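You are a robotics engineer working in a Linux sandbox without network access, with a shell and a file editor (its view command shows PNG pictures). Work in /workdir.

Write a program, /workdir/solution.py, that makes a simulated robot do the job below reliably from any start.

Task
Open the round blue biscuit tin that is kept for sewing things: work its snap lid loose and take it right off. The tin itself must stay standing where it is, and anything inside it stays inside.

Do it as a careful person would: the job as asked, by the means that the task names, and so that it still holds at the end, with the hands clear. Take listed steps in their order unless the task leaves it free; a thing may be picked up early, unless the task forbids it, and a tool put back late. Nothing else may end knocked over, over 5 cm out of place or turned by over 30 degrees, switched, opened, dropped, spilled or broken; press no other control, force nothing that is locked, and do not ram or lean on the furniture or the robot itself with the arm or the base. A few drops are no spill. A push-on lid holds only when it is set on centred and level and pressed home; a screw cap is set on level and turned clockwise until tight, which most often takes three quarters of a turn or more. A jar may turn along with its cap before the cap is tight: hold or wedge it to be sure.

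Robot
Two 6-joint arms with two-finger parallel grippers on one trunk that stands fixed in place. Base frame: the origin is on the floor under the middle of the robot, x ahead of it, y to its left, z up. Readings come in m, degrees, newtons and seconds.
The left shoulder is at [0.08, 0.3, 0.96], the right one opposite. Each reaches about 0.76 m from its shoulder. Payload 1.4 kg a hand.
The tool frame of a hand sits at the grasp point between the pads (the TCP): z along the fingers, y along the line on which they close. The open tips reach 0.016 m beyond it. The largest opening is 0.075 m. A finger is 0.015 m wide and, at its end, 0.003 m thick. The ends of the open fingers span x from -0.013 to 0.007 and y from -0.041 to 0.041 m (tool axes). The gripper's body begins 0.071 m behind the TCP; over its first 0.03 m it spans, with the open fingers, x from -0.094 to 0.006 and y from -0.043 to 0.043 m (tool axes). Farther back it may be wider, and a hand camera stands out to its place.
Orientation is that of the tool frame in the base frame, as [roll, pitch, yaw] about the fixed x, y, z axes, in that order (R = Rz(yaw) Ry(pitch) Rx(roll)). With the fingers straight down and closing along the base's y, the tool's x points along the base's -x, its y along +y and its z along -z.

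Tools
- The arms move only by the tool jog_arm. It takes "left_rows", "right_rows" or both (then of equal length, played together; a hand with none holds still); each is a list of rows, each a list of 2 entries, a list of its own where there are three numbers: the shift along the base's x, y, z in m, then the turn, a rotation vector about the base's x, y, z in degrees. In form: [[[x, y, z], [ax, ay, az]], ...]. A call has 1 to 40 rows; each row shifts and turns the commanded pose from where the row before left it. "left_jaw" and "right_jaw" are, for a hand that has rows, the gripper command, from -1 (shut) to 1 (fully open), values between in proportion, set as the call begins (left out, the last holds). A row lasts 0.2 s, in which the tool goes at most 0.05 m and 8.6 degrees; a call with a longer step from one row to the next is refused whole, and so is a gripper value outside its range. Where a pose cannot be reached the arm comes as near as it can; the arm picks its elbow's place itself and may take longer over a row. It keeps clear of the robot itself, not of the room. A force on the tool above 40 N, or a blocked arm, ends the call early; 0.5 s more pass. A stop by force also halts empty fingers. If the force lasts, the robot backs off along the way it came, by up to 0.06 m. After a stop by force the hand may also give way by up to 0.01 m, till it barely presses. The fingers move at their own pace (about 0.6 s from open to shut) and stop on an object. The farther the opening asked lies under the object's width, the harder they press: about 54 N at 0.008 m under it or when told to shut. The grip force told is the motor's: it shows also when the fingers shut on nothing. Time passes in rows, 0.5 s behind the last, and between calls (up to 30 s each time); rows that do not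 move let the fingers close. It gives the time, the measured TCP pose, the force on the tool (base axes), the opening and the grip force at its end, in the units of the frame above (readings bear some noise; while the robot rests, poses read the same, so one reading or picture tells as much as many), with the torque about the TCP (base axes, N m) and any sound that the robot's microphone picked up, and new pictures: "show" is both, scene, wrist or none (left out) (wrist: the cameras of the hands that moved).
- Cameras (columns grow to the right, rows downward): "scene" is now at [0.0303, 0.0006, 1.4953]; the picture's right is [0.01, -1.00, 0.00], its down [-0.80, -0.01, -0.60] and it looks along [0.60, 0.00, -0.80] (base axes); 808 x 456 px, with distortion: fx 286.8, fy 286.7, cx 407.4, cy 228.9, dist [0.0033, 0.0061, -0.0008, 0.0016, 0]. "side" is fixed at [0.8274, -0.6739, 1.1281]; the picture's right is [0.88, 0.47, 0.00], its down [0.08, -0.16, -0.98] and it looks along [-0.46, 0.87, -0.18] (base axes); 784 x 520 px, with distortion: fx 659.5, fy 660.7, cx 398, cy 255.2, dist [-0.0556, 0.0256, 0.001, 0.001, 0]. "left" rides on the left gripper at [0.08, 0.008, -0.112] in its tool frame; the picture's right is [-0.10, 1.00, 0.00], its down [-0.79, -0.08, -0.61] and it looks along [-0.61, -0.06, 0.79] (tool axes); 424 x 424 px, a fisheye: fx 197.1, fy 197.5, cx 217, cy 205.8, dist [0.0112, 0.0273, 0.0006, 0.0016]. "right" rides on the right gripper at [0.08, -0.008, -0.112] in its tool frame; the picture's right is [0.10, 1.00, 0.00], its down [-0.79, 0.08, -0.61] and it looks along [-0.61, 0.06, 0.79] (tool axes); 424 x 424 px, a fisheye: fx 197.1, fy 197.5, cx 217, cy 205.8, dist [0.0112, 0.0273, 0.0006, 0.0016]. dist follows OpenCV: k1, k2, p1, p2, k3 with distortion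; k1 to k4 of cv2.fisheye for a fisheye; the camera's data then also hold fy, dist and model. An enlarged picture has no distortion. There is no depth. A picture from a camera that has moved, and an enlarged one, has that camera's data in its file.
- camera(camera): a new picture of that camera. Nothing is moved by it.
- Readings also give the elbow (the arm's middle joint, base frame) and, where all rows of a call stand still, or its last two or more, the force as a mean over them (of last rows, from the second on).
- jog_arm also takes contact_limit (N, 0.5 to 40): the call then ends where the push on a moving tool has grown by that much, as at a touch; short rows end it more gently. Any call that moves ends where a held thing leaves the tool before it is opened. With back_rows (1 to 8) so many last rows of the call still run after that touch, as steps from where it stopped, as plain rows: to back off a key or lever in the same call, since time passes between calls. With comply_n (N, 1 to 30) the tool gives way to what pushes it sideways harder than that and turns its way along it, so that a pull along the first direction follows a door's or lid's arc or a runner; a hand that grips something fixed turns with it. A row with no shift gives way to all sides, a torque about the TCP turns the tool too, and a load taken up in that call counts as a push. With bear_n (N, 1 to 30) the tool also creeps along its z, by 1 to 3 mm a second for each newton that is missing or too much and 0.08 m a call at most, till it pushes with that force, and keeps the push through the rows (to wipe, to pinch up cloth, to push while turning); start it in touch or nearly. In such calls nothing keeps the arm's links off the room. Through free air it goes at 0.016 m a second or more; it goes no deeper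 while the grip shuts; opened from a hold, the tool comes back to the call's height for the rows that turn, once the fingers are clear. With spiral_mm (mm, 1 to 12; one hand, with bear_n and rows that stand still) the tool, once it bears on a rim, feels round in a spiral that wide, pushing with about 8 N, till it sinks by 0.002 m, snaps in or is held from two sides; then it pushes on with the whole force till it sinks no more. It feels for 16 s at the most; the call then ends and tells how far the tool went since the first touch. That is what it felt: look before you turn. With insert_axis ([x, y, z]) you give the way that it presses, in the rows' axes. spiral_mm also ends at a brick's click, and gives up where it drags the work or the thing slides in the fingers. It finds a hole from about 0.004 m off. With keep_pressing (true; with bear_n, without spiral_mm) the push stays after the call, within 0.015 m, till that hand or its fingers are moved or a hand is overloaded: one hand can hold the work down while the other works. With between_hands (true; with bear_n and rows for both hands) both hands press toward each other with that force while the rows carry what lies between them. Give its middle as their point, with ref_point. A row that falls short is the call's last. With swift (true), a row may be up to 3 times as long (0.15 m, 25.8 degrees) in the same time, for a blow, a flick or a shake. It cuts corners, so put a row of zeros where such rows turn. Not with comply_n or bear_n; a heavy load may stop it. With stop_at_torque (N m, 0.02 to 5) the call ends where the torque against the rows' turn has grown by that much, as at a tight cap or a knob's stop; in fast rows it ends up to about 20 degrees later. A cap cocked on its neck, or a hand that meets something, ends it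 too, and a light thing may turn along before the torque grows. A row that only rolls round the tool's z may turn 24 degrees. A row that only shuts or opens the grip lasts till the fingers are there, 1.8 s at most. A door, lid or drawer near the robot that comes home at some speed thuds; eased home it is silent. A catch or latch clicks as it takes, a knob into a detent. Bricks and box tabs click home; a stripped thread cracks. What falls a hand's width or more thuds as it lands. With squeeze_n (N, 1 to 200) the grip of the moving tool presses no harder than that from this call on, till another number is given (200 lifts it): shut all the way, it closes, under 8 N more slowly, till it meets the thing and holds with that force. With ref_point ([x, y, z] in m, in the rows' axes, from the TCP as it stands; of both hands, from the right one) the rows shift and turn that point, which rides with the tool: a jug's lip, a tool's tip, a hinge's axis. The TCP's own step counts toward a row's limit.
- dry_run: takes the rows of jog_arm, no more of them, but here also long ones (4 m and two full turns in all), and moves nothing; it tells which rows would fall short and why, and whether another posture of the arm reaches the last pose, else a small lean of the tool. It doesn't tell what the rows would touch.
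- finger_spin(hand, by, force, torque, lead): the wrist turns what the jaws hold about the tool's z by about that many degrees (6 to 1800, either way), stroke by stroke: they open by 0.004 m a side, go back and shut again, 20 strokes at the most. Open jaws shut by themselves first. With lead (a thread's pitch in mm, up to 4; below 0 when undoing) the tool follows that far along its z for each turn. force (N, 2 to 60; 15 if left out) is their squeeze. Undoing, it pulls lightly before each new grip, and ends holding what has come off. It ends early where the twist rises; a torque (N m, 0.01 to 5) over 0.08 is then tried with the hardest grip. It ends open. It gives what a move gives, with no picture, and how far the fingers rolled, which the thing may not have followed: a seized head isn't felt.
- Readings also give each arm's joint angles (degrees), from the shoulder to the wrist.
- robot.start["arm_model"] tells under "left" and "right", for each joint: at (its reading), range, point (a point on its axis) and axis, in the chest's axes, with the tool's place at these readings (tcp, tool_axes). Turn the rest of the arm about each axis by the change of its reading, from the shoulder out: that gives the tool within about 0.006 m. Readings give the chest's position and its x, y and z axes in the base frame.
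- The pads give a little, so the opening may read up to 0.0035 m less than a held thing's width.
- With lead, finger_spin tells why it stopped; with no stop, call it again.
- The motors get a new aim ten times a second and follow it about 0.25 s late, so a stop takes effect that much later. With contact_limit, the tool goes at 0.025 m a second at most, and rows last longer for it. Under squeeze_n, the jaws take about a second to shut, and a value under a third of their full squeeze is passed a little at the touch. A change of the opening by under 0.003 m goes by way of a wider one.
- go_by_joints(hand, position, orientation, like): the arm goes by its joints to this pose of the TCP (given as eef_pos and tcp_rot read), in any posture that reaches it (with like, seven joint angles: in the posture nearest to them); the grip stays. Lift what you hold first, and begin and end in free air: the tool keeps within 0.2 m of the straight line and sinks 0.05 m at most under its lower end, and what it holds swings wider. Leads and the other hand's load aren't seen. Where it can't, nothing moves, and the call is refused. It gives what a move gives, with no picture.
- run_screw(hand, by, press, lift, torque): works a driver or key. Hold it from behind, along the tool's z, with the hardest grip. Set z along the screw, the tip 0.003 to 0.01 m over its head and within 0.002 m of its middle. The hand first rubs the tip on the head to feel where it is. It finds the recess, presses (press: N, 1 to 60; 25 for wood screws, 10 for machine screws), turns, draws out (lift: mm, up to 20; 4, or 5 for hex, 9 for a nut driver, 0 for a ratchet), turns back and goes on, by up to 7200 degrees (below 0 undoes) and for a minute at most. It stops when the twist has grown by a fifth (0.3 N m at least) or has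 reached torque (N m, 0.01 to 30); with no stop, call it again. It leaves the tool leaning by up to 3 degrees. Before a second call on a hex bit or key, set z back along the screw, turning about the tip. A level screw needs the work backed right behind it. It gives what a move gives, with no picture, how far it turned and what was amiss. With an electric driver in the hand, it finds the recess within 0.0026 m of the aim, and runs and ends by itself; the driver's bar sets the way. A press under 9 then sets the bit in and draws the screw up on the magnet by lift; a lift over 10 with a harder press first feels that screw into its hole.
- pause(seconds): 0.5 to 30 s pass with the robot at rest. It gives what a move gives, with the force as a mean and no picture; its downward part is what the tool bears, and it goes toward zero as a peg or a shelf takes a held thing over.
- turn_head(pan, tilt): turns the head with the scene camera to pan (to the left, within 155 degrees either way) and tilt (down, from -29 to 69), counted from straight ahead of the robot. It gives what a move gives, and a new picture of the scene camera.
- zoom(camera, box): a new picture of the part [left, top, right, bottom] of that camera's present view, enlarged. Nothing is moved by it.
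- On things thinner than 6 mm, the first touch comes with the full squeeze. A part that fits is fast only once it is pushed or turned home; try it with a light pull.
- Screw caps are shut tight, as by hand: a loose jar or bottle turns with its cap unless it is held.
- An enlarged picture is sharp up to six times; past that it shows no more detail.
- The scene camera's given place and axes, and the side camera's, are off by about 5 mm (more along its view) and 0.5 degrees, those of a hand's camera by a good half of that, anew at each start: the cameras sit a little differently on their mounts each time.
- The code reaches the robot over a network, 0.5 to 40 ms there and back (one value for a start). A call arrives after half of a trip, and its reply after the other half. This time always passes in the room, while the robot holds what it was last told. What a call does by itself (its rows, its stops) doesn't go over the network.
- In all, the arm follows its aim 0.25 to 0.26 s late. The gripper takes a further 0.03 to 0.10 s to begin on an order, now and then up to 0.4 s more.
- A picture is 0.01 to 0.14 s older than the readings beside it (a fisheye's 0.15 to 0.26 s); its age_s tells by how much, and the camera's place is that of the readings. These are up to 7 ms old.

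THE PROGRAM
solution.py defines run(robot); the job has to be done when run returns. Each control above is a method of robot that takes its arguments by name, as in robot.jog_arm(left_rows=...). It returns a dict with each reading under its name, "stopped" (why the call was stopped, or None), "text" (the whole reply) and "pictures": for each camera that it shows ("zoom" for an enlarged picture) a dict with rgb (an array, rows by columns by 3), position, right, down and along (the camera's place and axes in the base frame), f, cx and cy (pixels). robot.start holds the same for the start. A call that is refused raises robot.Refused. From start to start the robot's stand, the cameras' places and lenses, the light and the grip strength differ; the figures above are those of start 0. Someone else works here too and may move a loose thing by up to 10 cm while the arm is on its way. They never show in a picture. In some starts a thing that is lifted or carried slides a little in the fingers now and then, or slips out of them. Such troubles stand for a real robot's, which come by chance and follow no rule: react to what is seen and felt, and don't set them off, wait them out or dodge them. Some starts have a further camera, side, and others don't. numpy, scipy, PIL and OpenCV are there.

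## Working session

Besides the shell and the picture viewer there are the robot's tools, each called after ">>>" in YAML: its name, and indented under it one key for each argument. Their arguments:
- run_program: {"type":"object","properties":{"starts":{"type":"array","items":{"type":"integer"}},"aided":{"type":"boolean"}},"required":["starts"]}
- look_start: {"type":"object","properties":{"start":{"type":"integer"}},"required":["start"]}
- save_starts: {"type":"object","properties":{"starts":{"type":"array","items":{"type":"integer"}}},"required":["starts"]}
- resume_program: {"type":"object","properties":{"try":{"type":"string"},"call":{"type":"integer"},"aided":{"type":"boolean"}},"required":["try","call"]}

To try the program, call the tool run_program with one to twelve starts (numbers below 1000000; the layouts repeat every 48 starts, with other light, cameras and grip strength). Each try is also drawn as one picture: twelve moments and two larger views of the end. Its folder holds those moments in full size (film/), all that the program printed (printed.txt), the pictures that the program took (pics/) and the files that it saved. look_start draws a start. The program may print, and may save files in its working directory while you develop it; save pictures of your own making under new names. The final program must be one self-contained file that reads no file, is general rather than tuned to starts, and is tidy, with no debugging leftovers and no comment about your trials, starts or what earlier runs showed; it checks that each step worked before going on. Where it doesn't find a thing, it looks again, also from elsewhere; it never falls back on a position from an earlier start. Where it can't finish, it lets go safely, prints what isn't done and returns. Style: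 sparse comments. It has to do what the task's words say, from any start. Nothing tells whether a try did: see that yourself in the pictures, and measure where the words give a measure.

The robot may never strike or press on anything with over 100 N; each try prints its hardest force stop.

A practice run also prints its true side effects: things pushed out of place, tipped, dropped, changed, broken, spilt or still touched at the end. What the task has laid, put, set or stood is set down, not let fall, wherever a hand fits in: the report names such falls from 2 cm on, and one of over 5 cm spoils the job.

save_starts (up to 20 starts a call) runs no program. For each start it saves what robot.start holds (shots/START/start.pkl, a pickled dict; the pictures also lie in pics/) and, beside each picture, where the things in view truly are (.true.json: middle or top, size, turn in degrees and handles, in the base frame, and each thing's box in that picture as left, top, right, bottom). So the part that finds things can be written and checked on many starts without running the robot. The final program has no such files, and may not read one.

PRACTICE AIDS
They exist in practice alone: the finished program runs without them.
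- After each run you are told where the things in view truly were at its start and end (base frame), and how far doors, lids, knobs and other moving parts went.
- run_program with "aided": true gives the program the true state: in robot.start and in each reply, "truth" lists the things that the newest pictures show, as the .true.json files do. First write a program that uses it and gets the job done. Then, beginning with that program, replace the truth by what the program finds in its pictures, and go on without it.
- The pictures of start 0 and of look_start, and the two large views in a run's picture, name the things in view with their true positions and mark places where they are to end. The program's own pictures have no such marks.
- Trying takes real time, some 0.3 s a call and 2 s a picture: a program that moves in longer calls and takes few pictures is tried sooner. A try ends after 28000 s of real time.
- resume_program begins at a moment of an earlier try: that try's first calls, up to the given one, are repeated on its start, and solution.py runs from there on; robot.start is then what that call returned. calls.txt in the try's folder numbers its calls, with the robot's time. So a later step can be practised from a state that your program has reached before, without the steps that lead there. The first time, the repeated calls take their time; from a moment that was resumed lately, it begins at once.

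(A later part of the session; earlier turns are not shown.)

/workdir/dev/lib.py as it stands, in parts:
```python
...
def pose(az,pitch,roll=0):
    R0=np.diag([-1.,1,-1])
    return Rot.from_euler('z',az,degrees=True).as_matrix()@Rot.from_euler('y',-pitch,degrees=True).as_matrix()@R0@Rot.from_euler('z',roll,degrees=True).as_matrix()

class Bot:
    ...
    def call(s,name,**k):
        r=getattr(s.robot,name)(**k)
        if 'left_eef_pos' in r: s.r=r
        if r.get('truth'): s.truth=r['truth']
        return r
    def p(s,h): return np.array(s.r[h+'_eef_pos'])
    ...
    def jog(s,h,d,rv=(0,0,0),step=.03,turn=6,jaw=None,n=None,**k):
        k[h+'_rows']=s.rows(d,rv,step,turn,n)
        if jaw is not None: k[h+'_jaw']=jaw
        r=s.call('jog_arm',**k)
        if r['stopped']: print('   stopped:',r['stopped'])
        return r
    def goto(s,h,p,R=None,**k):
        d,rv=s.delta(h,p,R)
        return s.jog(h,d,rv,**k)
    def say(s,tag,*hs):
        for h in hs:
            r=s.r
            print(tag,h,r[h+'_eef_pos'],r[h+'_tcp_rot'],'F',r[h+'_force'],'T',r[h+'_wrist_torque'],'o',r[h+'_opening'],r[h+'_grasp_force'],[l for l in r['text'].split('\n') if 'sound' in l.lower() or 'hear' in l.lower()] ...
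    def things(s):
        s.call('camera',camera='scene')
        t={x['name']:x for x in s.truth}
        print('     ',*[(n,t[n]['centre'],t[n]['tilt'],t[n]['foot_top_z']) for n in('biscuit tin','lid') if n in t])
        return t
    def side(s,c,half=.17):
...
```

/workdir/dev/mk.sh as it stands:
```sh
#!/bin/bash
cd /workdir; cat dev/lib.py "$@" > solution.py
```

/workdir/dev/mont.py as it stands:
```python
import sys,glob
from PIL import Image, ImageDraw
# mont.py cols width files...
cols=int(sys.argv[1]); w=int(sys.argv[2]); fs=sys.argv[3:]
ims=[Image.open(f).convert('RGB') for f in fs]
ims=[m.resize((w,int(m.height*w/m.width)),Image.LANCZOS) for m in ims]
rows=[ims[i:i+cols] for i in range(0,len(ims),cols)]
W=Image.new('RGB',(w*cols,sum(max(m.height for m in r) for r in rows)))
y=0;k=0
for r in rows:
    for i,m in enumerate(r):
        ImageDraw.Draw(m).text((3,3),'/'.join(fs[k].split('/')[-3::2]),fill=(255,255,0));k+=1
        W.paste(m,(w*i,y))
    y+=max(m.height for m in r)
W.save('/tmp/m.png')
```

```bash
cd /workdir; head -c 5000 runs/005_start0/printed.txt; ls runs/005_start0/pics | grep png; python3 dev/mont.py 4 400 $(ls runs/005_start0/pics/*_left.png runs/005_start0/pics/*zoom.png | tail -n +2)
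```

```text
pre left [0.5552, 0.0289, 0.9671] [-179.7, 52.4, 151.5] F [-4.5, 2.7, 0.9] T [0.01, 0.12, -0.05] o 0.0749 0.0 
pre left [0.5576, 0.0273, 0.9667] [-179.9, 53.0, 151.4] F [-7.4, 4.6, -1.5] T [-0.13, -0.07, -0.02] o 0.0749 0.2 
time_s: 4.7
left_eef_pos: [0.5576, 0.0273, 0.9667]
left_tcp_rot: [-179.9, 53.0, 151.4]
left_force: [-7.4, 4.6, -1.5]
left_wrist_torque: [-0.13, -0.07, -0.02]
left_opening: 0.0749
left_grasp_force: 0.2
left_joint angles: [28.7, 30.3, 0.0, 82.9, 13.8, 90.0, 0.0]
left_elbow: [0.1935, 0.2263, 1.191]
right_eef_pos: [0.3979, -0.2996, 0.8845]
right_tcp_rot: [-179.6, 0.2, -179.4]
right_force: [-0.4, 0.4, -0.6]
right_wrist_torque: [0.01, 0.02, 0.0]
right_opening: 0.0751
right_grasp_force: 0.1
right_joint angles: [0.3, 26.8, 0.0, 93.3, 59.8, 90.4, -0.3]
right_elbow: [0.2001, -0.2985, 1.1967]
left joints allow a turn about the tool's z of: [120.0, -120.0]
chest position: [0.0, -0.0, 0.9598]
chest axes: [[1.0, 0.0, 0.0], [0.0, 1.0, 0.0], [0.0, 0.0, 1.0]]
head pan, tilt: [0.4, 53.0]
over left [0.6058, 0.0012, 0.9167] [-180.0, 52.1, 151.4] F [-11.3, 5.9, -0.4] T [-0.09, -0.11, 0.02] o 0.0749 0.1 
over left [0.6097, 0.0002, 0.9211] [180.0, 52.2, 151.4] F [-6.2, 2.5, -0.6] T [-0.04, -0.08, -0.01] o 0.0749 0.1 
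at left [0.6089, -0.0004, 0.9069] [179.9, 51.7, 151.2] F [4.2, -2.6, 1.0] T [0.02, 0.11, 0.01] o 0.0749 0.1 
shut left [0.6097, 0.0007, 0.9062] [179.4, 51.8, 150.9] F [3.1, -1.5, 2.8] T [0.06, 0.13, -0.02] o 0.0201 54.0 
      ('biscuit tin', [0.608, 0.0, 0.842], 0, [0.8, 0.885]) ('lid', [0.608, 0.0, 0.888], 0, [0.871, 0.905])
up left [0.6096, 0.0005, 0.9064] [179.4, 51.8, 150.9] F [1.3, 0.5, -0.1] T [-0.02, -0.06, -0.04] o 0.0201 54.0 
      ('biscuit tin', [0.608, 0.0, 0.842], 0, [0.8, 0.885]) ('lid', [0.608, 0.0, 0.888], 0, [0.871, 0.905])
up left [0.6087, 0.0004, 0.9065] [179.4, 51.5, 150.9] F [-7.1, 3.2, -3.0] T [-0.07, -0.06, -0.06] o 0.0201 54.2 ['heard: pop']
      ('biscuit tin', [0.608, 0.0, 0.842], 0, [0.8, 0.885]) ('lid', [0.607, 0.0, 0.888], 0, [0.87, 0.905])
up left [0.6088, 0.0006, 0.9102] [179.4, 51.3, 150.9] F [-2.1, 1.4, -2.4] T [-0.08, -0.07, -0.05] o 0.0201 54.3 
      ('biscuit tin', [0.608, 0.0, 0.842], 0, [0.8, 0.885]) ('lid', [0.607, 0.0, 0.891], 0, [0.874, 0.909])
up left [0.6089, 0.0006, 0.9124] [179.4, 51.1, 150.9] F [-3.8, 2.1, -3.7] T [-0.08, -0.09, -0.06] o 0.0201 54.2 
      ('biscuit tin', [0.608, 0.0, 0.842], 0, [0.8, 0.885]) ('lid', [0.607, 0.0, 0.893], 1, [0.875, 0.911])
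up left [0.6087, 0.0005, 0.9157] [179.4, 51.1, 150.9] F [5.2, -1.8, -1.6] T [-0.06, -0.04, -0.07] o 0.0201 54.0 
      ('biscuit tin', [0.608, 0.0, 0.842], 0, [0.8, 0.885]) ('lid', [0.607, 0.0, 0.896], 1, [0.878, 0.914])
up left [0.6089, 0.0008, 0.919] [179.4, 50.8, 150.9] F [-2.9, 2.3, -3.1] T [-0.08, -0.13, -0.02] o 0.0201 54.1 
      ('biscuit tin', [0.608, 0.0, 0.842], 0, [0.8, 0.885]) ('lid', [0.607, 0.0, 0.9], 1, [0.881, 0.918])
up left [0.6085, 0.0014, 0.9236] [179.4, 50.4, 150.9] F [7.4, -3.6, -0.9] T [-0.01, -0.06, 0.0] o 0.0201 53.7 
      ('biscuit tin', [0.608, 0.0, 0.842], 0, [0.8, 0.885]) ('lid', [0.606, 0.001, 0.904], 1, [0.884, 0.924])
up left [0.6075, 0.0015, 0.9242] [179.4, 50.1, 150.9] F [-1.1, 0.7, -4.4] T [-0.06, -0.13, -0.05] o 0.0201 53.7 
      ('biscuit tin', [0.608, 0.0, 0.842], 0, [0.8, 0.885]) ('lid', [0.605, 0.001, 0.905], 2, [0.884, 0.925])
time_s: 18.7
left_eef_pos: [0.6075, 0.0015, 0.9242]
left_tcp_rot: [179.4, 50.1, 150.9]
left_force: [-1.1, 0.7, -4.4]
left_wrist_torque: [-0.06, -0.13, -0.05]
left_opening: 0.0201
left_grasp_force: 53.7
left_joint angles: [28.7, 48.1, 0.0, 61.2, 20.7, 90.2, -0.3]
left_elbow: [0.2513, 0.1934, 1.1342]
right_eef_pos: [0.3979, -0.2997, 0.8845]
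right_tcp_rot: [-179.6, 0.2, -179.4]
right_force: [-0.5, -0.2, 0.1]
right_wrist_torque: [0.04, 0.0, 0.02]
right_opening: 0.0751
right_grasp_force: 0.0
right_joint angles: [0.3, 26.8, 0.0, 93.3, 59.8, 90.4, -0.3]
right_elbow: [0.2001, -0.2985, 1.1967]
left joints allow a turn about the tool's z of: [120.0, -120.0]
chest position: [0.0, -0.0, 0.9598]
chest axes: [[1.0, 0.0, 0.0], [0.0, 1.0, 0.0], [0.0, 0.0, 1.0]]
head pan, tilt: [0.4, 53.0]
000_left.png
000_right.png
000_scene.png
000_side.png
003_left.png
006_left.png
007_zoom.png
008_left.png
009_zoom.png
010_left.png
011_zoom.png
012_scene.png
014_scene.png
016_scene.png
017_zoom.png
019_scene.png
021_scene.png
022_zoom.png
024_scene.png
026_scene.png
027_zoom.png
029_scene.png
031_scene.png
032_zoom.png
```

View /tmp/m.png

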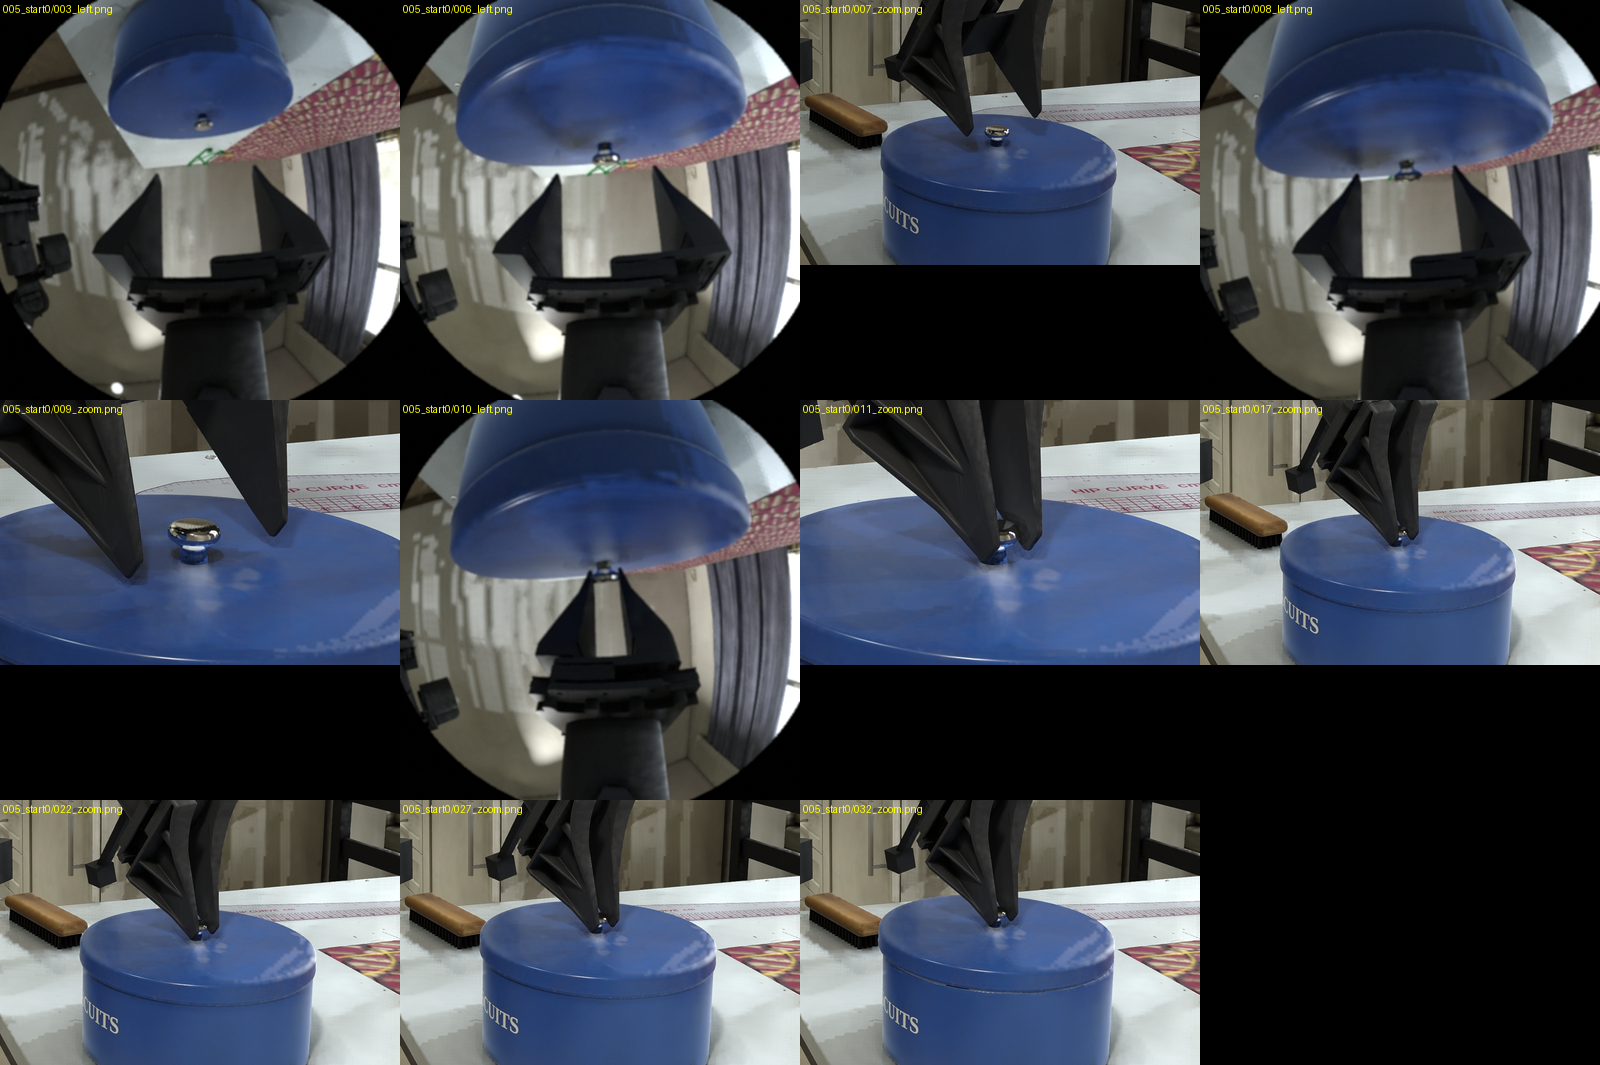

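```bash
cd /workdir; cat > dev/top.py <<'E'
import pickle,numpy as np,cv2,json
out=[]
for i in [5,1,17,13,24,8]:
    s=pickle.load(open(f'shots/{i}/start.pkl','rb')); P=s['pictures']['scene']
    res=.0025
    xs=np.arange(1.3,.1,-res); ys=np.arange(.8,-.55,-res)
    X,Y=np.meshgrid(xs,ys,indexing='ij')
    W=np.stack([X,Y,np.full_like(X,.8)],-1).reshape(-1,3)-P['position']
    C=W@np.stack([P['right'],P['down'],P['along']],1)
    K=np.array([[P['f'],0,P['cx']],[0,P['fy'],P['cy']],[0,0,1]])
    uv=cv2.projectPoints(C,np.zeros(3),np.zeros(3),K,P['dist'])[0].reshape(*X.shape,2).astype(np.float32)
    im=cv2.remap(P['rgb'],uv[...,0],uv[...,1],cv2.INTER_LINEAR)[...,::-1].copy()
    px=lambda x,y:(int((.8-y)/res),int((1.3-x)/res))
    for t in json.load(open(f'shots/{i}/pics/000_scene.true.json'))['things']:
        cv2.polylines(im,[cv2.boxPoints((px(*t['centre'][:2]),(t['size'][1]/res,t['size'][0]/res),-t['yaw'])).astype(int)],True,(255,0,255))
    for y in(.3,-.3):
        for r in(.45,.7): cv2.circle(im,px(.06,y),int(r/res),(0,255,255))
    for x in np.arange(.2,1.3,.2):
        for y in np.arange(-.4,.8,.2): cv2.drawMarker(im,px(x,y),(0,255,0),cv2.MARKER_CROSS,6)
    out.append(im)
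cv2.imwrite('/tmp/m.png',np.vstack([np.hstack(out[:3]),np.hstack(out[3:])]))
E
python3 dev/top.py
```

```text
(no output)
```

View /tmp/m.png

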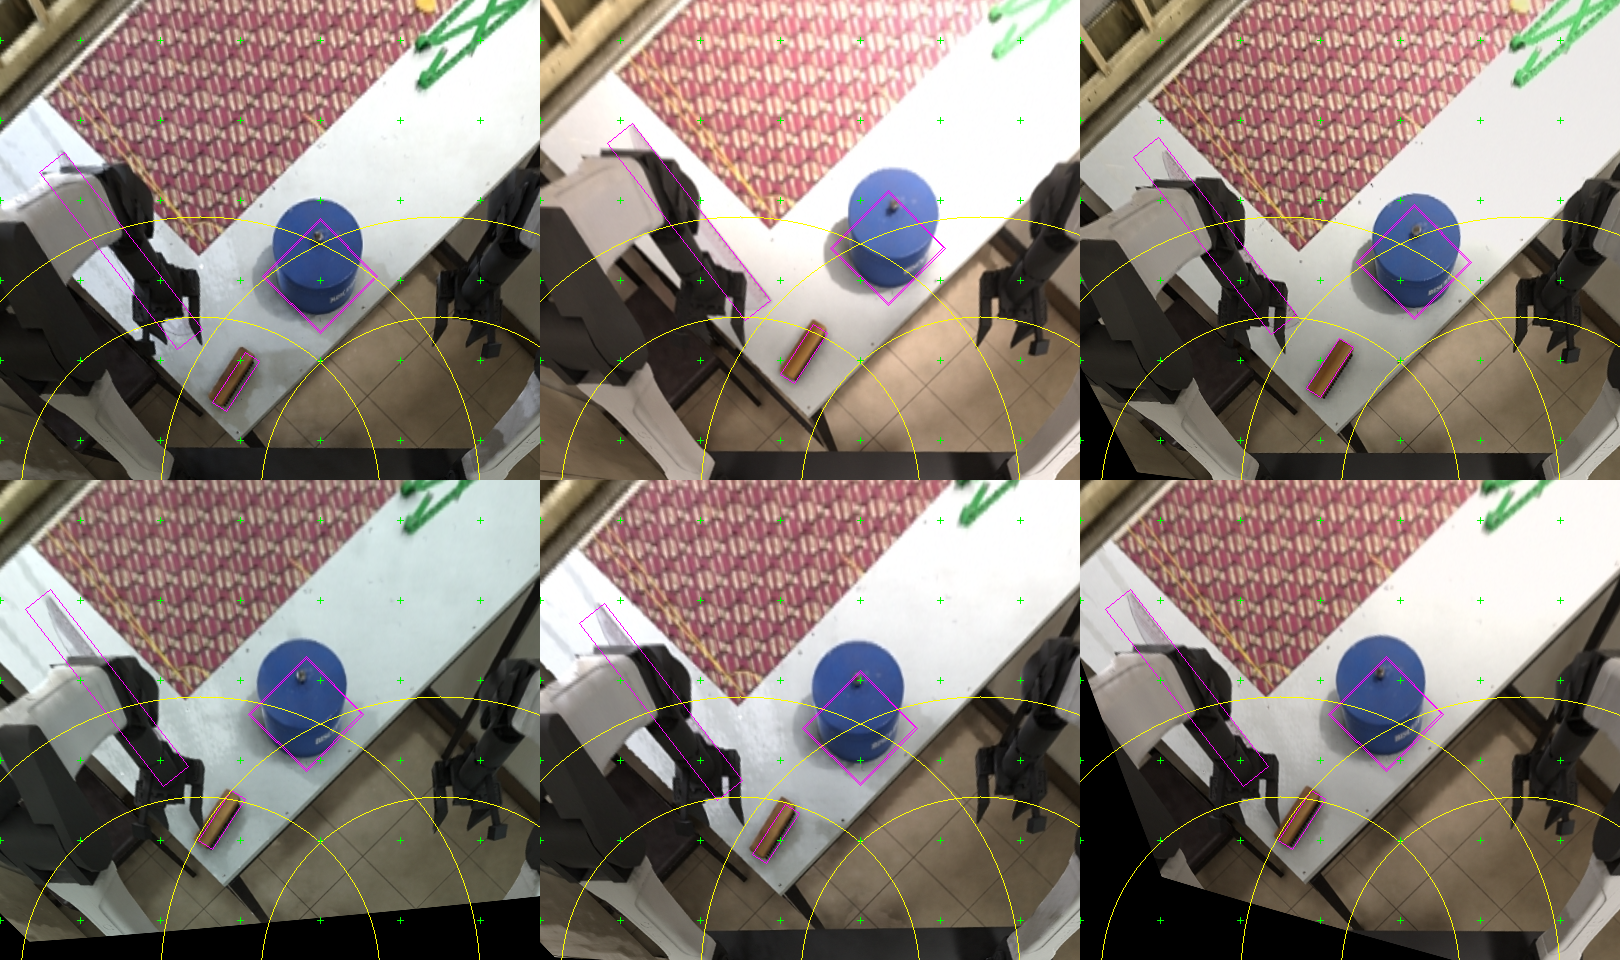

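```bash
cd /workdir; cat > dev/e2.py <<'E'
LOG=[]
def log(b,tag,r):
    for c,P in r['pictures'].items():
        LOG.append(dict(tag=tag,cam=c,P=P,truth=r.get('truth'),r={k:v for k,v in b.r.items() if k not in('pictures','truth','text','arm_model')}))
def minpitch(p,y0=.3,ext=.503):
    r=np.hypot(p[0]-.06,p[1]-y0)-.02
    for ph in range(35,90):
        s,c=np.sin(np.radians(ph)),np.cos(np.radians(ph))
        if np.hypot(r-.24*s+.044*c,p[2]-.96+.24*c+.044*s)<ext: return ph
    return 89
def head(p,y0=.3):
    az=np.arctan2(p[1]-y0,p[0]-.06); return np.degrees(az),np.array([np.cos(az),np.sin(az),0])
def scenezoom(b,c,half=.17):
    P=b.scene
    d=np.array(c)-P['position']; z=d@P['along']
    u=P['cx']+P['f']*(d@P['right'])/z; v=P['cy']+P['f']*(d@P['down'])/z; w=P['f']*half/z
    return b.call('zoom',camera='scene',box=[int(max(0,u-w*1.77)),int(max(0,v-w)),int(min(807,u+w*1.77)),int(min(455,v+w))])
def run(robot):
    try: job(robot)
    finally: pickle.dump(LOG,open('log.pkl','wb'))
def job(robot):
    b=Bot(robot); h='left'
    b.scene=robot.start['pictures']['scene']
    t={x['name']:x for x in b.truth}
    k=np.array(t['lid']['handles'][0]); k0=k.copy()
    log(b,'first',scenezoom(b,k-[0,0,.04]))
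    b.jog(h,[0,0,.1],step=.05)
    for it in range(3):
        az,fw=head(k); ph=max(45,minpitch(k+[0,0,.015])); R=pose(az,ph)
        pre=k-.05*fw+[0,0,.07]
        r=b.goto(h,pre,R,show='both'); b.say('pre',h); log(b,'pre',r)
        t={x['name']:x for x in b.truth}; k2=np.array(t['lid']['handles'][0])
        if np.linalg.norm(k2-k)>.005:
            print('MOVED',k,k2); k=k2; continue
        b.goto(h,k+[0,0,.04]-.01*fw,R,step=.015)
        r=b.goto(h,k+[0,0,.04]-.01*fw,R,step=.01,show='wrist'); b.say('over',h); log(b,'over',r)
        t={x['name']:x for x in b.truth}; k2=np.array(t['lid']['handles'][0])
        if np.linalg.norm(k2-k)>.005:
            print('MOVED2',k,k2); k=k2; continue
        break
    print('pitch',ph)
    b.goto(h,k+[0,0,.015],R,step=.01); b.say('near',h)
    r=b.goto(h,k+[0,0,-.003],R,step=.004,show='wrist'); b.say('at',h); log(b,'at',r)
    b.jog(h,[0,0,0],n=4,jaw=-1); b.say('shut',h); b.side(k,.08)
    z0=b.p(h)[2]
    for i in range(8):
        r=b.jog(h,[0,0,.005],n=2); b.say('up',h)
        if 'pop' in r['text']: print('POP at',i,b.p(h)[2]-z0); break
    r=b.goto(h,b.p(h)*[1,1,0]+[0,0,z0+.04],R,step=.01,show='both'); b.say('lifted',h); log(b,'lifted',r)
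    print([(x['name'],x['centre'],x['tilt']) for x in b.truth if x['name'] in('lid','biscuit tin')])
    spot=k0+[-.02,.235,0]
    az2,fw2=head(spot)
    spot[2]=z0+.04
    r=b.goto(h,spot,pose(az2,ph),step=.025,show='both'); b.say('carried',h); log(b,'carried',r)
    print([(x['name'],x['centre'],x['tilt']) for x in b.truth if x['name'] in('lid','biscuit tin')])
    spot[2]=z0-.071+.025
    r=b.goto(h,spot,pose(az2,min(ph,56)),step=.015); b.say('low',h)
    b.side(spot)
    r=b.jog(h,[0,0,-.04],step=.004,contact_limit=6); b.say('down',h); print(z0-.071); b.things(); b.side(spot)
    b.jog(h,[0,0,0],n=4,jaw=.5); b.say('open',h)
    b.jog(h,[0,0,.06])
    r=b.jog(h,-.1*fw2+[0,0,.08],show='both'); log(b,'end',r)
E
dev/mk.sh dev/e2.py
```

```text
(no output)
```

>>> run_program:
  starts: [1,2,3,4,5,6]
  aided: true

```text
start 1: the program ran to its end; ended at 27 s after 24 calls; force stops 0; side effects: trim tin was pushed out of place; picture: runs/006_start1/film.png
truly, at the start (base frame, m): biscuit tin middle [0.679, -0.071, 0.842], turned -45.0 degrees; clothes brush middle [0.414, 0.138, 0.816], turned -33.0 degrees; curved ruler middle [0.743, 0.426, 0.801], turned -52.0 degrees; lid middle [0.679, -0.071, 0.888], turned -45.0 degrees
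truly, at the end (base frame, m): biscuit tin middle [0.651, 0.127, 0.842], turned -31.0 degrees; lid middle [0.681, 0.165, 0.896], turned -26.0 degrees; pattern weight middle [0.611, 0.128, 0.823], turned -31.0 degrees; pattern weight middle [0.672, 0.161, 0.823], turned -31.0 degrees; pattern weight middle [0.671, 0.092, 0.823], turned -31.0 degrees; clothes brush middle [0.414, 0.138, 0.816], turned -33.0 degrees; curved ruler middle [0.743, 0.426, 0.801], turned -52.0 degrees
pre left [0.6348, -0.0477, 0.9831] [-179.1, 69.1, 150.4] F [-11.0, 7.1, 0.0] T [-0.02, 0.04, 0.05] o 0.0748 0.0 
over left [0.6709, -0.0664, 0.9381] [179.4, 68.0, 148.3] F [-0.6, 0.2, -0.8] T [0.02, -0.04, 0.03] o 0.0748 0.0 
pitch 68
near left [0.6792, -0.0708, 0.9259] [179.5, 68.7, 148.4] F [-15.4, 8.7, -0.2] T [-0.02, -0.08, 0.0] o 0.0748 0.1 
at left [0.6866, -0.0748, 0.922] [-178.7, 71.8, 150.1] F [-14.2, 7.3, 2.1] T [-0.14, -0.03, 0.05] o 0.0748 0.0 
shut left [0.6841, -0.0786, 0.921] [-177.3, 71.5, 150.7] F [-4.7, 1.6, 3.5] T [0.02, 0.0, -0.02] o 0.019 55.4 
up left [0.684, -0.0785, 0.9213] [-177.3, 71.5, 150.7] F [-8.6, 5.5, 1.5] T [-0.04, -0.04, -0.05] o 0.019 54.7 
up left [0.6836, -0.0784, 0.9215] [-177.4, 71.3, 150.7] F [-8.0, 3.0, 0.3] T [-0.08, -0.11, -0.13] o 0.019 55.0 
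up left [0.6835, -0.0778, 0.9219] [-177.5, 71.0, 150.5] F [-13.1, 7.8, -1.5] T [-0.26, -0.35, -0.05] o 0.019 55.0 
up left [0.6838, -0.078, 0.9226] [-177.5, 71.0, 150.6] F [2.7, -2.3, -1.2] T [-0.18, -0.17, -0.05] o 0.019 54.9 
up left [0.6825, -0.0773, 0.9228] [-177.6, 70.5, 150.5] F [0.9, -0.4, -1.8] T [-0.22, -0.27, -0.08] o 0.019 55.2 ['heard: pop']
POP at 4 0.0017999999999999128
lifted left [0.6829, -0.0751, 0.9709] [-179.4, 69.6, 149.5] F [-7.4, 2.7, 0.5] T [-0.23, -0.29, -0.06] o 0.019 55.4 
[('biscuit tin', [0.66, -0.056, 0.842], 0), ('lid', [0.661, -0.056, 0.898], 6)]
carried left [0.6511, 0.1682, 0.9218] [-179.7, 60.7, 168.1] F [7.5, -1.1, -0.7] T [-0.04, 0.09, -0.05] o 0.0188 54.9 
[('biscuit tin', [0.651, 0.127, 0.842], 0), ('lid', [0.656, 0.17, 0.915], 7)]
low left [0.6801, 0.1609, 0.9351] [-179.8, 66.8, 167.8] F [-9.0, 3.4, 4.1] T [-0.25, -0.22, -0.12] o 0.0188 54.9 
   stopped: stopped in row 5 (left hand): the force on the tool changed by as much as was asked; the commanded pose now lies on the row's line, as far along as the tool got
down left [0.6855, 0.16, 0.9363] [-178.6, 68.5, 168.9] F [0.7, 0.6, 0.0] T [-0.07, -0.02, 0.01] o 0.0188 54.7 
0.8500000000000001
      ('biscuit tin', [0.651, 0.127, 0.842], 0, [0.8, 0.885]) ('lid', [0.68, 0.164, 0.905], 2, [0.884, 0.925])
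open left [0.6855, 0.16, 0.9363] [-178.7, 68.5, 168.8] F [-1.1, 0.2, 0.1] T [-0.04, -0.04, -0.02] o 0.0566 0.2

start 2: the program ran to its end; ended at 29 s after 24 calls; force stops 1, the hardest at 40 N; side effects: none; picture: runs/006_start2/film.png
truly, at the start (base frame, m): biscuit tin middle [0.643, -0.035, 0.842], turned -45.0 degrees; clothes brush middle [0.378, 0.173, 0.816], turned -33.0 degrees; curved ruler middle [0.708, 0.461, 0.801], turned -52.0 degrees; lid middle [0.643, -0.035, 0.888], turned -45.0 degrees
truly, at the end (base frame, m): biscuit tin middle [0.625, -0.02, 0.842], turned -44.0 degrees; clothes brush middle [0.378, 0.173, 0.816], turned -33.0 degrees; lid middle [0.625, -0.02, 0.888], turned -44.0 degrees; curved ruler middle [0.708, 0.461, 0.801], turned -52.0 degrees
pre left [0.5982, -0.0075, 0.9777] [-179.2, 54.5, 151.4] F [-8.2, 5.8, -2.3] T [0.01, 0.04, -0.02] o 0.075 0.0 
over left [0.6357, -0.0313, 0.9389] [179.3, 54.0, 149.4] F [-6.1, 3.9, -0.2] T [0.0, -0.04, 0.02] o 0.075 0.0 
pitch 54
near left [0.6491, -0.0388, 0.9391] [179.4, 57.2, 149.4] F [5.5, -3.4, 4.4] T [0.15, 0.04, -0.03] o 0.075 0.1 
at left [0.6597, -0.0458, 0.9363] [179.8, 61.5, 149.8] F [-2.5, 2.2, 5.2] T [0.09, -0.07, -0.03] o 0.075 0.0 
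shut left [0.6557, -0.0573, 0.9396] [-177.5, 62.2, 150.5] F [1.2, -1.8, 8.6] T [0.12, 0.09, 0.03] o 0.0 37.9 
up left [0.6548, -0.0572, 0.9397] [-177.5, 62.1, 150.5] F [-7.4, 3.9, 2.8] T [0.03, -0.03, -0.01] o 0.0 37.9 
up left [0.6535, -0.0558, 0.9399] [-177.6, 61.3, 150.5] F [-7.0, 2.6, 3.6] T [-0.01, 0.01, -0.03] o 0.0 38.1 
up left [0.6536, -0.0558, 0.9404] [-177.6, 61.2, 150.5] F [-6.7, 1.2, 2.3] T [-0.01, -0.03, -0.02] o 0.0 38.0 
up left [0.6529, -0.0553, 0.9406] [-177.6, 60.7, 150.5] F [-10.1, 4.0, 1.4] T [0.0, -0.05, -0.05] o 0.0 37.9 
up left [0.6481, -0.0512, 0.9399] [-177.7, 58.7, 150.5] F [-9.0, 4.3, 2.0] T [0.01, -0.02, -0.01] o 0.0 37.7 ['heard: pop']
POP at 4 0.00029999999999996696
   stopped: stopped in row 4 (left hand): the force on the tool passed its limit at 40 N (the readings are from after the stop); the commanded pose is now the measured one
lifted left [0.662, -0.0563, 0.9851] [-179.0, 63.8, 150.3] F [-4.3, 2.7, -1.4] T [0.04, 0.18, 0.04] o 0.0 0.2 ['heard: snap']
[('biscuit tin', [0.625, -0.02, 0.842], 0), ('lid', [0.625, -0.02, 0.888], 0)]
carried left [0.618, 0.2013, 0.9586] [-179.4, 49.6, 170.5] F [8.5, -1.4, 0.6] T [-0.02, 0.12, -0.02] o 0.0 0.1 
[('biscuit tin', [0.625, -0.02, 0.842], 0), ('lid', [0.625, -0.02, 0.888], 0)]
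low left [0.6239, 0.2008, 0.9056] [-179.9, 55.8, 170.1] F [-1.1, -1.2, 3.2] T [-0.02, 0.11, 0.09] o 0.0 0.1 
down left [0.6251, 0.1999, 0.8664] [180.0, 55.9, 170.1] F [-0.1, 0.1, 2.7] T [0.0, 0.07, 0.01] o 0.0 0.1 
0.8686
      ('biscuit tin', [0.625, -0.02, 0.842], 0, [0.8, 0.885]) ('lid', [0.625, -0.02, 0.888], 0, [0.871, 0.905])
open left [0.6253, 0.1996, 0.8649] [179.9, 55.8, 169.9] F [0.0, 0.0, 2.1] T [-0.02, 0.08, -0.01] o 0.0567 0.1

start 3: the program ran to its end; ended at 26 s after 22 calls; force stops 0; side effects: none; picture: runs/006_start3/film.png
truly, at the start (base frame, m): biscuit tin middle [0.714, 0.035, 0.842], turned -45.0 degrees; clothes brush middle [0.449, 0.244, 0.816], turned -33.0 degrees; lid middle [0.714, 0.035, 0.888], turned -45.0 degrees; curved ruler middle [0.778, 0.532, 0.801], turned -52.0 degrees
truly, at the end (base frame, m): biscuit tin middle [0.712, 0.036, 0.842], turned -45.0 degrees; lid middle [0.693, 0.268, 0.817], turned -27.0 degrees; clothes brush middle [0.449, 0.244, 0.816], turned -33.0 degrees; pattern weight middle [0.674, 0.046, 0.823], turned -45.0 degrees; pattern weight middle [0.741, 0.064, 0.823], turned -45.0 degrees; curved ruler middle [0.778, 0.532, 0.801], turned -52.0 degrees; pattern weight middle [0.723, -0.003, 0.823], turned -45.0 degrees
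pre left [0.6642, 0.0569, 0.9787] [-179.0, 63.8, 158.8] F [-9.9, 4.6, -1.5] T [-0.02, 0.13, 0.01] o 0.0751 0.1 
over left [0.705, 0.0376, 0.9388] [179.8, 62.6, 157.8] F [1.9, -0.5, 0.4] T [-0.03, 0.0, 0.0] o 0.0751 0.1 
pitch 63
near left [0.7122, 0.0352, 0.9135] [179.6, 62.4, 157.7] F [-6.7, 2.6, -0.1] T [0.03, 0.07, -0.02] o 0.0751 0.1 
at left [0.7175, 0.0351, 0.9038] [179.7, 63.9, 157.7] F [-7.7, 3.4, 1.2] T [-0.01, 0.01, 0.07] o 0.0751 0.1 
shut left [0.7173, 0.0353, 0.9004] [179.4, 64.0, 157.6] F [1.1, 0.6, 1.3] T [0.06, 0.12, 0.07] o 0.0203 52.0 ['heard: pop']
up left [0.7172, 0.035, 0.9005] [179.4, 64.0, 157.5] F [-5.3, 0.8, -0.7] T [-0.06, -0.13, 0.04] o 0.0203 52.2 
up left [0.7172, 0.0348, 0.9011] [179.4, 63.9, 157.5] F [-4.4, 1.2, -0.9] T [0.12, 0.02, 0.11] o 0.0203 52.3 ['heard: snap']
up left [0.7163, 0.0355, 0.9018] [179.4, 63.3, 157.5] F [-7.7, 3.8, -2.9] T [-0.06, -0.1, 0.01] o 0.0203 51.7 ['heard: pop']
POP at 2 0.0014000000000000679
lifted left [0.7111, 0.0357, 0.9335] [179.7, 60.6, 157.5] F [-12.9, 4.9, -0.6] T [0.0, -0.05, -0.06] o 0.0203 52.1 
[('biscuit tin', [0.712, 0.036, 0.842], 0), ('lid', [0.707, 0.037, 0.92], 3)]
carried left [0.6934, 0.2673, 0.9312] [-179.5, 62.0, 177.6] F [11.9, -1.8, -1.9] T [0.04, 0.13, 0.02] o 0.0203 52.4 
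[('biscuit tin', [0.712, 0.036, 0.842], 0), ('lid', [0.689, 0.267, 0.917], 1)]
low left [0.6929, 0.2696, 0.8693] [-179.8, 57.3, 177.3] F [-10.6, 0.2, 0.1] T [-0.04, -0.07, 0.01] o 0.0203 52.3 
down left [0.6964, 0.2696, 0.8355] [-179.7, 58.0, 177.4] F [-2.2, 0.3, 1.6] T [0.0, 0.08, 0.01] o 0.0203 52.3 
0.8294
      ('biscuit tin', [0.712, 0.036, 0.842], 0, [0.8, 0.885]) ('lid', [0.691, 0.269, 0.823], 4, [0.797, 0.85])
open left [0.7002, 0.2694, 0.8397] [-179.8, 59.5, 177.3] F [1.0, -0.5, 0.6] T [0.0, 0.1, 0.0] o 0.056 0.0

start 4: the program ran to its end; ended at 25 s after 22 calls; force stops 0; side effects: none; picture: runs/006_start4/film.png
truly, at the start (base frame, m): biscuit tin middle [0.679, 0.0, 0.842], turned -45.0 degrees; clothes brush middle [0.414, 0.209, 0.816], turned -33.0 degrees; curved ruler middle [0.743, 0.497, 0.801], turned -52.0 degrees; lid middle [0.679, 0.0, 0.888], turned -45.0 degrees
truly, at the end (base frame, m): biscuit tin middle [0.679, 0.0, 0.842], turned -45.0 degrees; lid middle [0.656, 0.231, 0.817], turned -27.0 degrees; clothes brush middle [0.414, 0.209, 0.816], turned -33.0 degrees; pattern weight middle [0.64, 0.01, 0.823], turned -45.0 degrees; pattern weight middle [0.707, 0.028, 0.823], turned -45.0 degrees; curved ruler middle [0.743, 0.497, 0.801], turned -52.0 degrees; pattern weight middle [0.689, -0.039, 0.823], turned -45.0 degrees
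pre left [0.6319, 0.0253, 0.979] [-178.8, 58.6, 155.5] F [-8.5, 4.2, -0.7] T [-0.01, 0.11, 0.02] o 0.0746 0.1 
over left [0.6716, 0.0031, 0.9427] [179.4, 58.4, 153.4] F [-0.2, 1.3, 0.1] T [-0.03, -0.06, -0.01] o 0.0746 0.0 
pitch 58
near left [0.6756, 0.0019, 0.9119] [179.4, 57.1, 153.5] F [-14.0, 6.5, -2.0] T [-0.05, -0.06, -0.02] o 0.0746 0.0 
at left [0.681, -0.0013, 0.9045] [179.9, 58.6, 154.1] F [-7.6, 3.8, 1.1] T [0.09, 0.05, -0.05] o 0.0746 0.1 
shut left [0.682, -0.0007, 0.9036] [179.7, 58.8, 154.1] F [4.2, -2.4, 3.6] T [0.02, 0.15, -0.09] o 0.0199 58.7 
up left [0.6822, -0.0005, 0.9036] [179.7, 58.8, 154.1] F [-1.9, 1.6, 2.0] T [-0.01, -0.08, 0.0] o 0.0199 58.8 
up left [0.6821, -0.0006, 0.904] [179.7, 58.8, 154.1] F [-6.7, 4.2, -1.9] T [-0.03, -0.1, 0.01] o 0.0199 59.3 
up left [0.6815, 0.0002, 0.9063] [179.7, 58.5, 154.2] F [-6.5, 3.7, -2.8] T [-0.01, -0.11, 0.03] o 0.0199 59.6 ['heard: pop']
POP at 2 0.0027000000000000357
lifted left [0.6768, 0.0019, 0.9354] [180.0, 55.9, 154.2] F [-5.4, 2.9, -2.4] T [0.01, -0.11, 0.03] o 0.0199 59.2 
[('biscuit tin', [0.679, 0.0, 0.842], 0), ('lid', [0.672, 0.002, 0.919], 3)]
carried left [0.6566, 0.2319, 0.9319] [-179.7, 56.4, 173.9] F [9.1, -1.5, -1.5] T [0.01, 0.12, 0.04] o 0.0199 58.5 
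[('biscuit tin', [0.679, 0.0, 0.842], 0), ('lid', [0.653, 0.23, 0.916], 0)]
low left [0.6598, 0.2335, 0.874] [-179.7, 57.5, 174.1] F [2.7, -0.7, 0.8] T [0.01, 0.19, 0.02] o 0.0199 58.7 
down left [0.6598, 0.2347, 0.8352] [-179.6, 57.7, 174.2] F [1.1, -0.8, 0.9] T [0.02, 0.13, 0.04] o 0.0199 59.2 
0.8326
      ('biscuit tin', [0.679, 0.0, 0.842], 0, [0.8, 0.885]) ('lid', [0.657, 0.232, 0.82], 1, [0.801, 0.839])
open left [0.6626, 0.2343, 0.8382] [-179.8, 58.7, 173.9] F [-2.0, -0.4, 1.2] T [0.04, 0.05, -0.01] o 0.0561 0.1

start 5: the program ran to its end; ended at 24 s after 20 calls; force stops 0; side effects: none; picture: runs/006_start5/film.png
truly, at the start (base frame, m): biscuit tin middle [0.608, 0.0, 0.842], turned -45.0 degrees; clothes brush middle [0.343, 0.209, 0.816], turned -33.0 degrees; curved ruler middle [0.672, 0.497, 0.801], turned -52.0 degrees; lid middle [0.608, 0.0, 0.888], turned -45.0 degrees
truly, at the end (base frame, m): biscuit tin middle [0.608, -0.001, 0.842], turned -45.0 degrees; lid middle [0.582, 0.23, 0.817], turned -24.0 degrees; clothes brush middle [0.343, 0.209, 0.816], turned -33.0 degrees; pattern weight middle [0.569, 0.01, 0.823], turned -45.0 degrees; pattern weight middle [0.636, 0.027, 0.823], turned -45.0 degrees; curved ruler middle [0.672, 0.497, 0.801], turned -52.0 degrees; pattern weight middle [0.618, -0.04, 0.823], turned -45.0 degrees
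pre left [0.5636, 0.026, 0.9822] [-179.5, 45.8, 151.9] F [-1.3, 1.1, 0.6] T [-0.01, 0.08, -0.01] o 0.0752 0.1 
over left [0.6009, 0.0043, 0.9411] [179.7, 45.4, 151.0] F [3.7, -1.6, 0.9] T [-0.04, -0.01, -0.01] o 0.0752 0.1 
pitch 45
near left [0.6057, 0.0009, 0.913] [179.8, 44.1, 151.1] F [-2.9, 1.7, 0.1] T [0.0, 0.07, -0.03] o 0.0752 0.0 
at left [0.611, -0.0017, 0.9029] [180.0, 45.6, 151.3] F [1.4, -0.3, 1.5] T [0.07, 0.09, -0.02] o 0.0752 0.0 
shut left [0.614, -0.0011, 0.9027] [-179.9, 46.5, 151.5] F [1.8, 0.1, 2.6] T [0.02, 0.01, 0.05] o 0.0197 60.2 
up left [0.6132, -0.0005, 0.9024] [-179.9, 46.2, 151.5] F [-6.9, 3.7, -2.6] T [-0.06, -0.1, 0.01] o 0.0197 60.2 ['heard: pop']
POP at 0 -0.00029999999999996696
lifted left [0.6072, 0.0022, 0.9332] [179.8, 42.5, 151.3] F [-6.5, 4.8, -3.7] T [-0.04, -0.07, -0.01] o 0.0197 60.1 
[('biscuit tin', [0.608, -0.001, 0.842], 0), ('lid', [0.6, 0.003, 0.918], 4)]
carried left [0.5855, 0.2323, 0.9336] [179.9, 43.8, 172.8] F [7.9, -1.6, -1.5] T [0.01, 0.13, -0.02] o 0.0197 59.6 
[('biscuit tin', [0.608, -0.001, 0.842], 0), ('lid', [0.578, 0.23, 0.92], 2)]
low left [0.5872, 0.2322, 0.8688] [-179.8, 46.3, 172.9] F [1.3, 0.0, 1.8] T [0.0, 0.09, 0.02] o 0.0197 60.3 
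down left [0.5883, 0.2326, 0.8312] [-179.8, 46.5, 172.9] F [-0.4, -2.3, 1.0] T [-0.02, 0.1, 0.08] o 0.0197 59.7 
0.8317
      ('biscuit tin', [0.608, -0.001, 0.842], 0, [0.8, 0.885]) ('lid', [0.582, 0.23, 0.818], 1, [0.8, 0.836])
open left [0.5899, 0.2328, 0.8322] [-179.6, 46.9, 173.1] F [-1.5, -1.2, 1.1] T [0.02, 0.11, 0.02] o 0.0557 0.1

start 6: the program ran to its end; ended at 24 s after 21 calls; force stops 0; side effects: trim tin was pushed out of place; picture: runs/006_start6/film.png
truly, at the start (base frame, m): biscuit tin middle [0.679, -0.071, 0.842], turned -45.0 degrees; clothes brush middle [0.414, 0.138, 0.816], turned -33.0 degrees; curved ruler middle [0.743, 0.426, 0.801], turned -52.0 degrees; lid middle [0.679, -0.071, 0.888], turned -45.0 degrees
truly, at the end (base frame, m): biscuit tin middle [0.658, -0.01, 0.842], turned -42.0 degrees; lid middle [0.672, 0.163, 0.86], turned -22.0 degrees; clothes brush middle [0.414, 0.138, 0.816], turned -33.0 degrees; pattern weight middle [0.619, -0.002, 0.823], turned -42.0 degrees; pattern weight middle [0.685, 0.019, 0.823], turned -42.0 degrees; pattern weight middle [0.671, -0.049, 0.823], turned -42.0 degrees; curved ruler middle [0.743, 0.426, 0.801], turned -52.0 degrees
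pre left [0.636, -0.0396, 0.979] [-178.7, 68.7, 150.8] F [-9.5, 5.9, -1.1] T [-0.03, 0.05, -0.01] o 0.0749 0.0 
over left [0.6707, -0.0669, 0.9403] [179.2, 67.9, 148.2] F [5.2, -3.2, 1.6] T [0.0, 0.06, -0.01] o 0.0749 0.0 
pitch 68
near left [0.6792, -0.0717, 0.9186] [179.4, 68.1, 148.4] F [-9.1, 4.4, 0.3] T [-0.05, -0.04, 0.03] o 0.0749 0.1 
at left [0.6862, -0.0759, 0.9165] [-179.3, 71.5, 149.7] F [6.3, -3.4, 2.9] T [-0.01, 0.06, -0.01] o 0.0749 0.0 
shut left [0.6825, -0.0812, 0.9161] [-177.9, 71.5, 149.9] F [-2.9, 1.9, 2.5] T [-0.04, -0.06, -0.03] o 0.0186 52.7 
up left [0.6823, -0.0811, 0.9163] [-177.9, 71.4, 149.9] F [-7.5, 4.5, 0.8] T [-0.09, -0.12, 0.02] o 0.0186 52.5 
up left [0.6817, -0.0805, 0.9166] [-178.2, 70.9, 149.7] F [2.9, -2.0, 0.0] T [-0.19, -0.14, -0.11] o 0.0186 53.3 ['heard: pop']
POP at 1 0.0004999999999999449
lifted left [0.677, -0.0753, 0.9262] [-179.9, 64.4, 149.1] F [-1.1, 0.8, 0.1] T [-0.15, -0.12, -0.09] o 0.0186 53.3 
[('biscuit tin', [0.664, -0.057, 0.842], 0), ('lid', [0.665, -0.058, 0.899], 7)]
carried left [0.6564, 0.1704, 0.9414] [178.9, 64.8, 167.3] F [7.7, -1.9, -2.0] T [0.03, 0.06, -0.01] o 0.0186 53.1 
[('biscuit tin', [0.657, -0.01, 0.842], 0), ('lid', [0.649, 0.177, 0.915], 7)]
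low left [0.6732, 0.161, 0.93] [-178.5, 65.0, 168.9] F [-10.3, 3.2, 3.1] T [-0.26, -0.11, -0.07] o 0.0186 52.8 
   stopped: stopped in row 4 (left hand): the force on the tool changed by as much as was asked; the commanded pose now lies on the row's line, as far along as the tool got
down left [0.6772, 0.1609, 0.9316] [-177.5, 66.1, 169.8] F [5.9, -1.0, 0.6] T [-0.08, 0.0, 0.04] o 0.0186 53.3 
0.8451000000000001
      ('biscuit tin', [0.658, -0.01, 0.842], 0, [0.8, 0.885]) ('lid', [0.67, 0.169, 0.906], 5, [0.878, 0.934])
open left [0.6769, 0.1601, 0.9312] [-177.5, 66.1, 169.8] F [0.4, 0.4, 0.5] T [-0.01, -0.06, -0.02] o 0.0556 0.1
```

```bash
cd /workdir; for s in 1 2 6; do ls runs/006_start$s/pics | grep png | tr '\n' ' '; echo; done; python3 dev/mont.py 4 400 $(for s in 1 2 6; do ls runs/006_start$s/pics/*_left.png | sed -n 2,4p; ls runs/006_start$s/pics/*zoom.png | sed -n 2p; done)
```

```text
000_left.png 000_right.png 000_scene.png 000_side.png 001_zoom.png 003_left.png 003_scene.png 005_left.png 007_left.png 010_zoom.png 017_left.png 017_scene.png 018_left.png 018_scene.png 020_zoom.png 022_scene.png 023_zoom.png 026_left.png 026_scene.png 
000_left.png 000_right.png 000_scene.png 000_side.png 001_zoom.png 003_left.png 003_scene.png 005_left.png 007_left.png 010_zoom.png 017_left.png 017_scene.png 018_left.png 018_scene.png 020_zoom.png 022_scene.png 023_zoom.png 026_left.png 026_scene.png 
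000_left.png 000_right.png 000_scene.png 000_side.png 001_zoom.png 003_left.png 003_scene.png 005_left.png 007_left.png 010_zoom.png 013_left.png 013_scene.png 014_left.png 014_scene.png 016_zoom.png 018_scene.png 019_zoom.png 022_left.png 022_scene.png 
```

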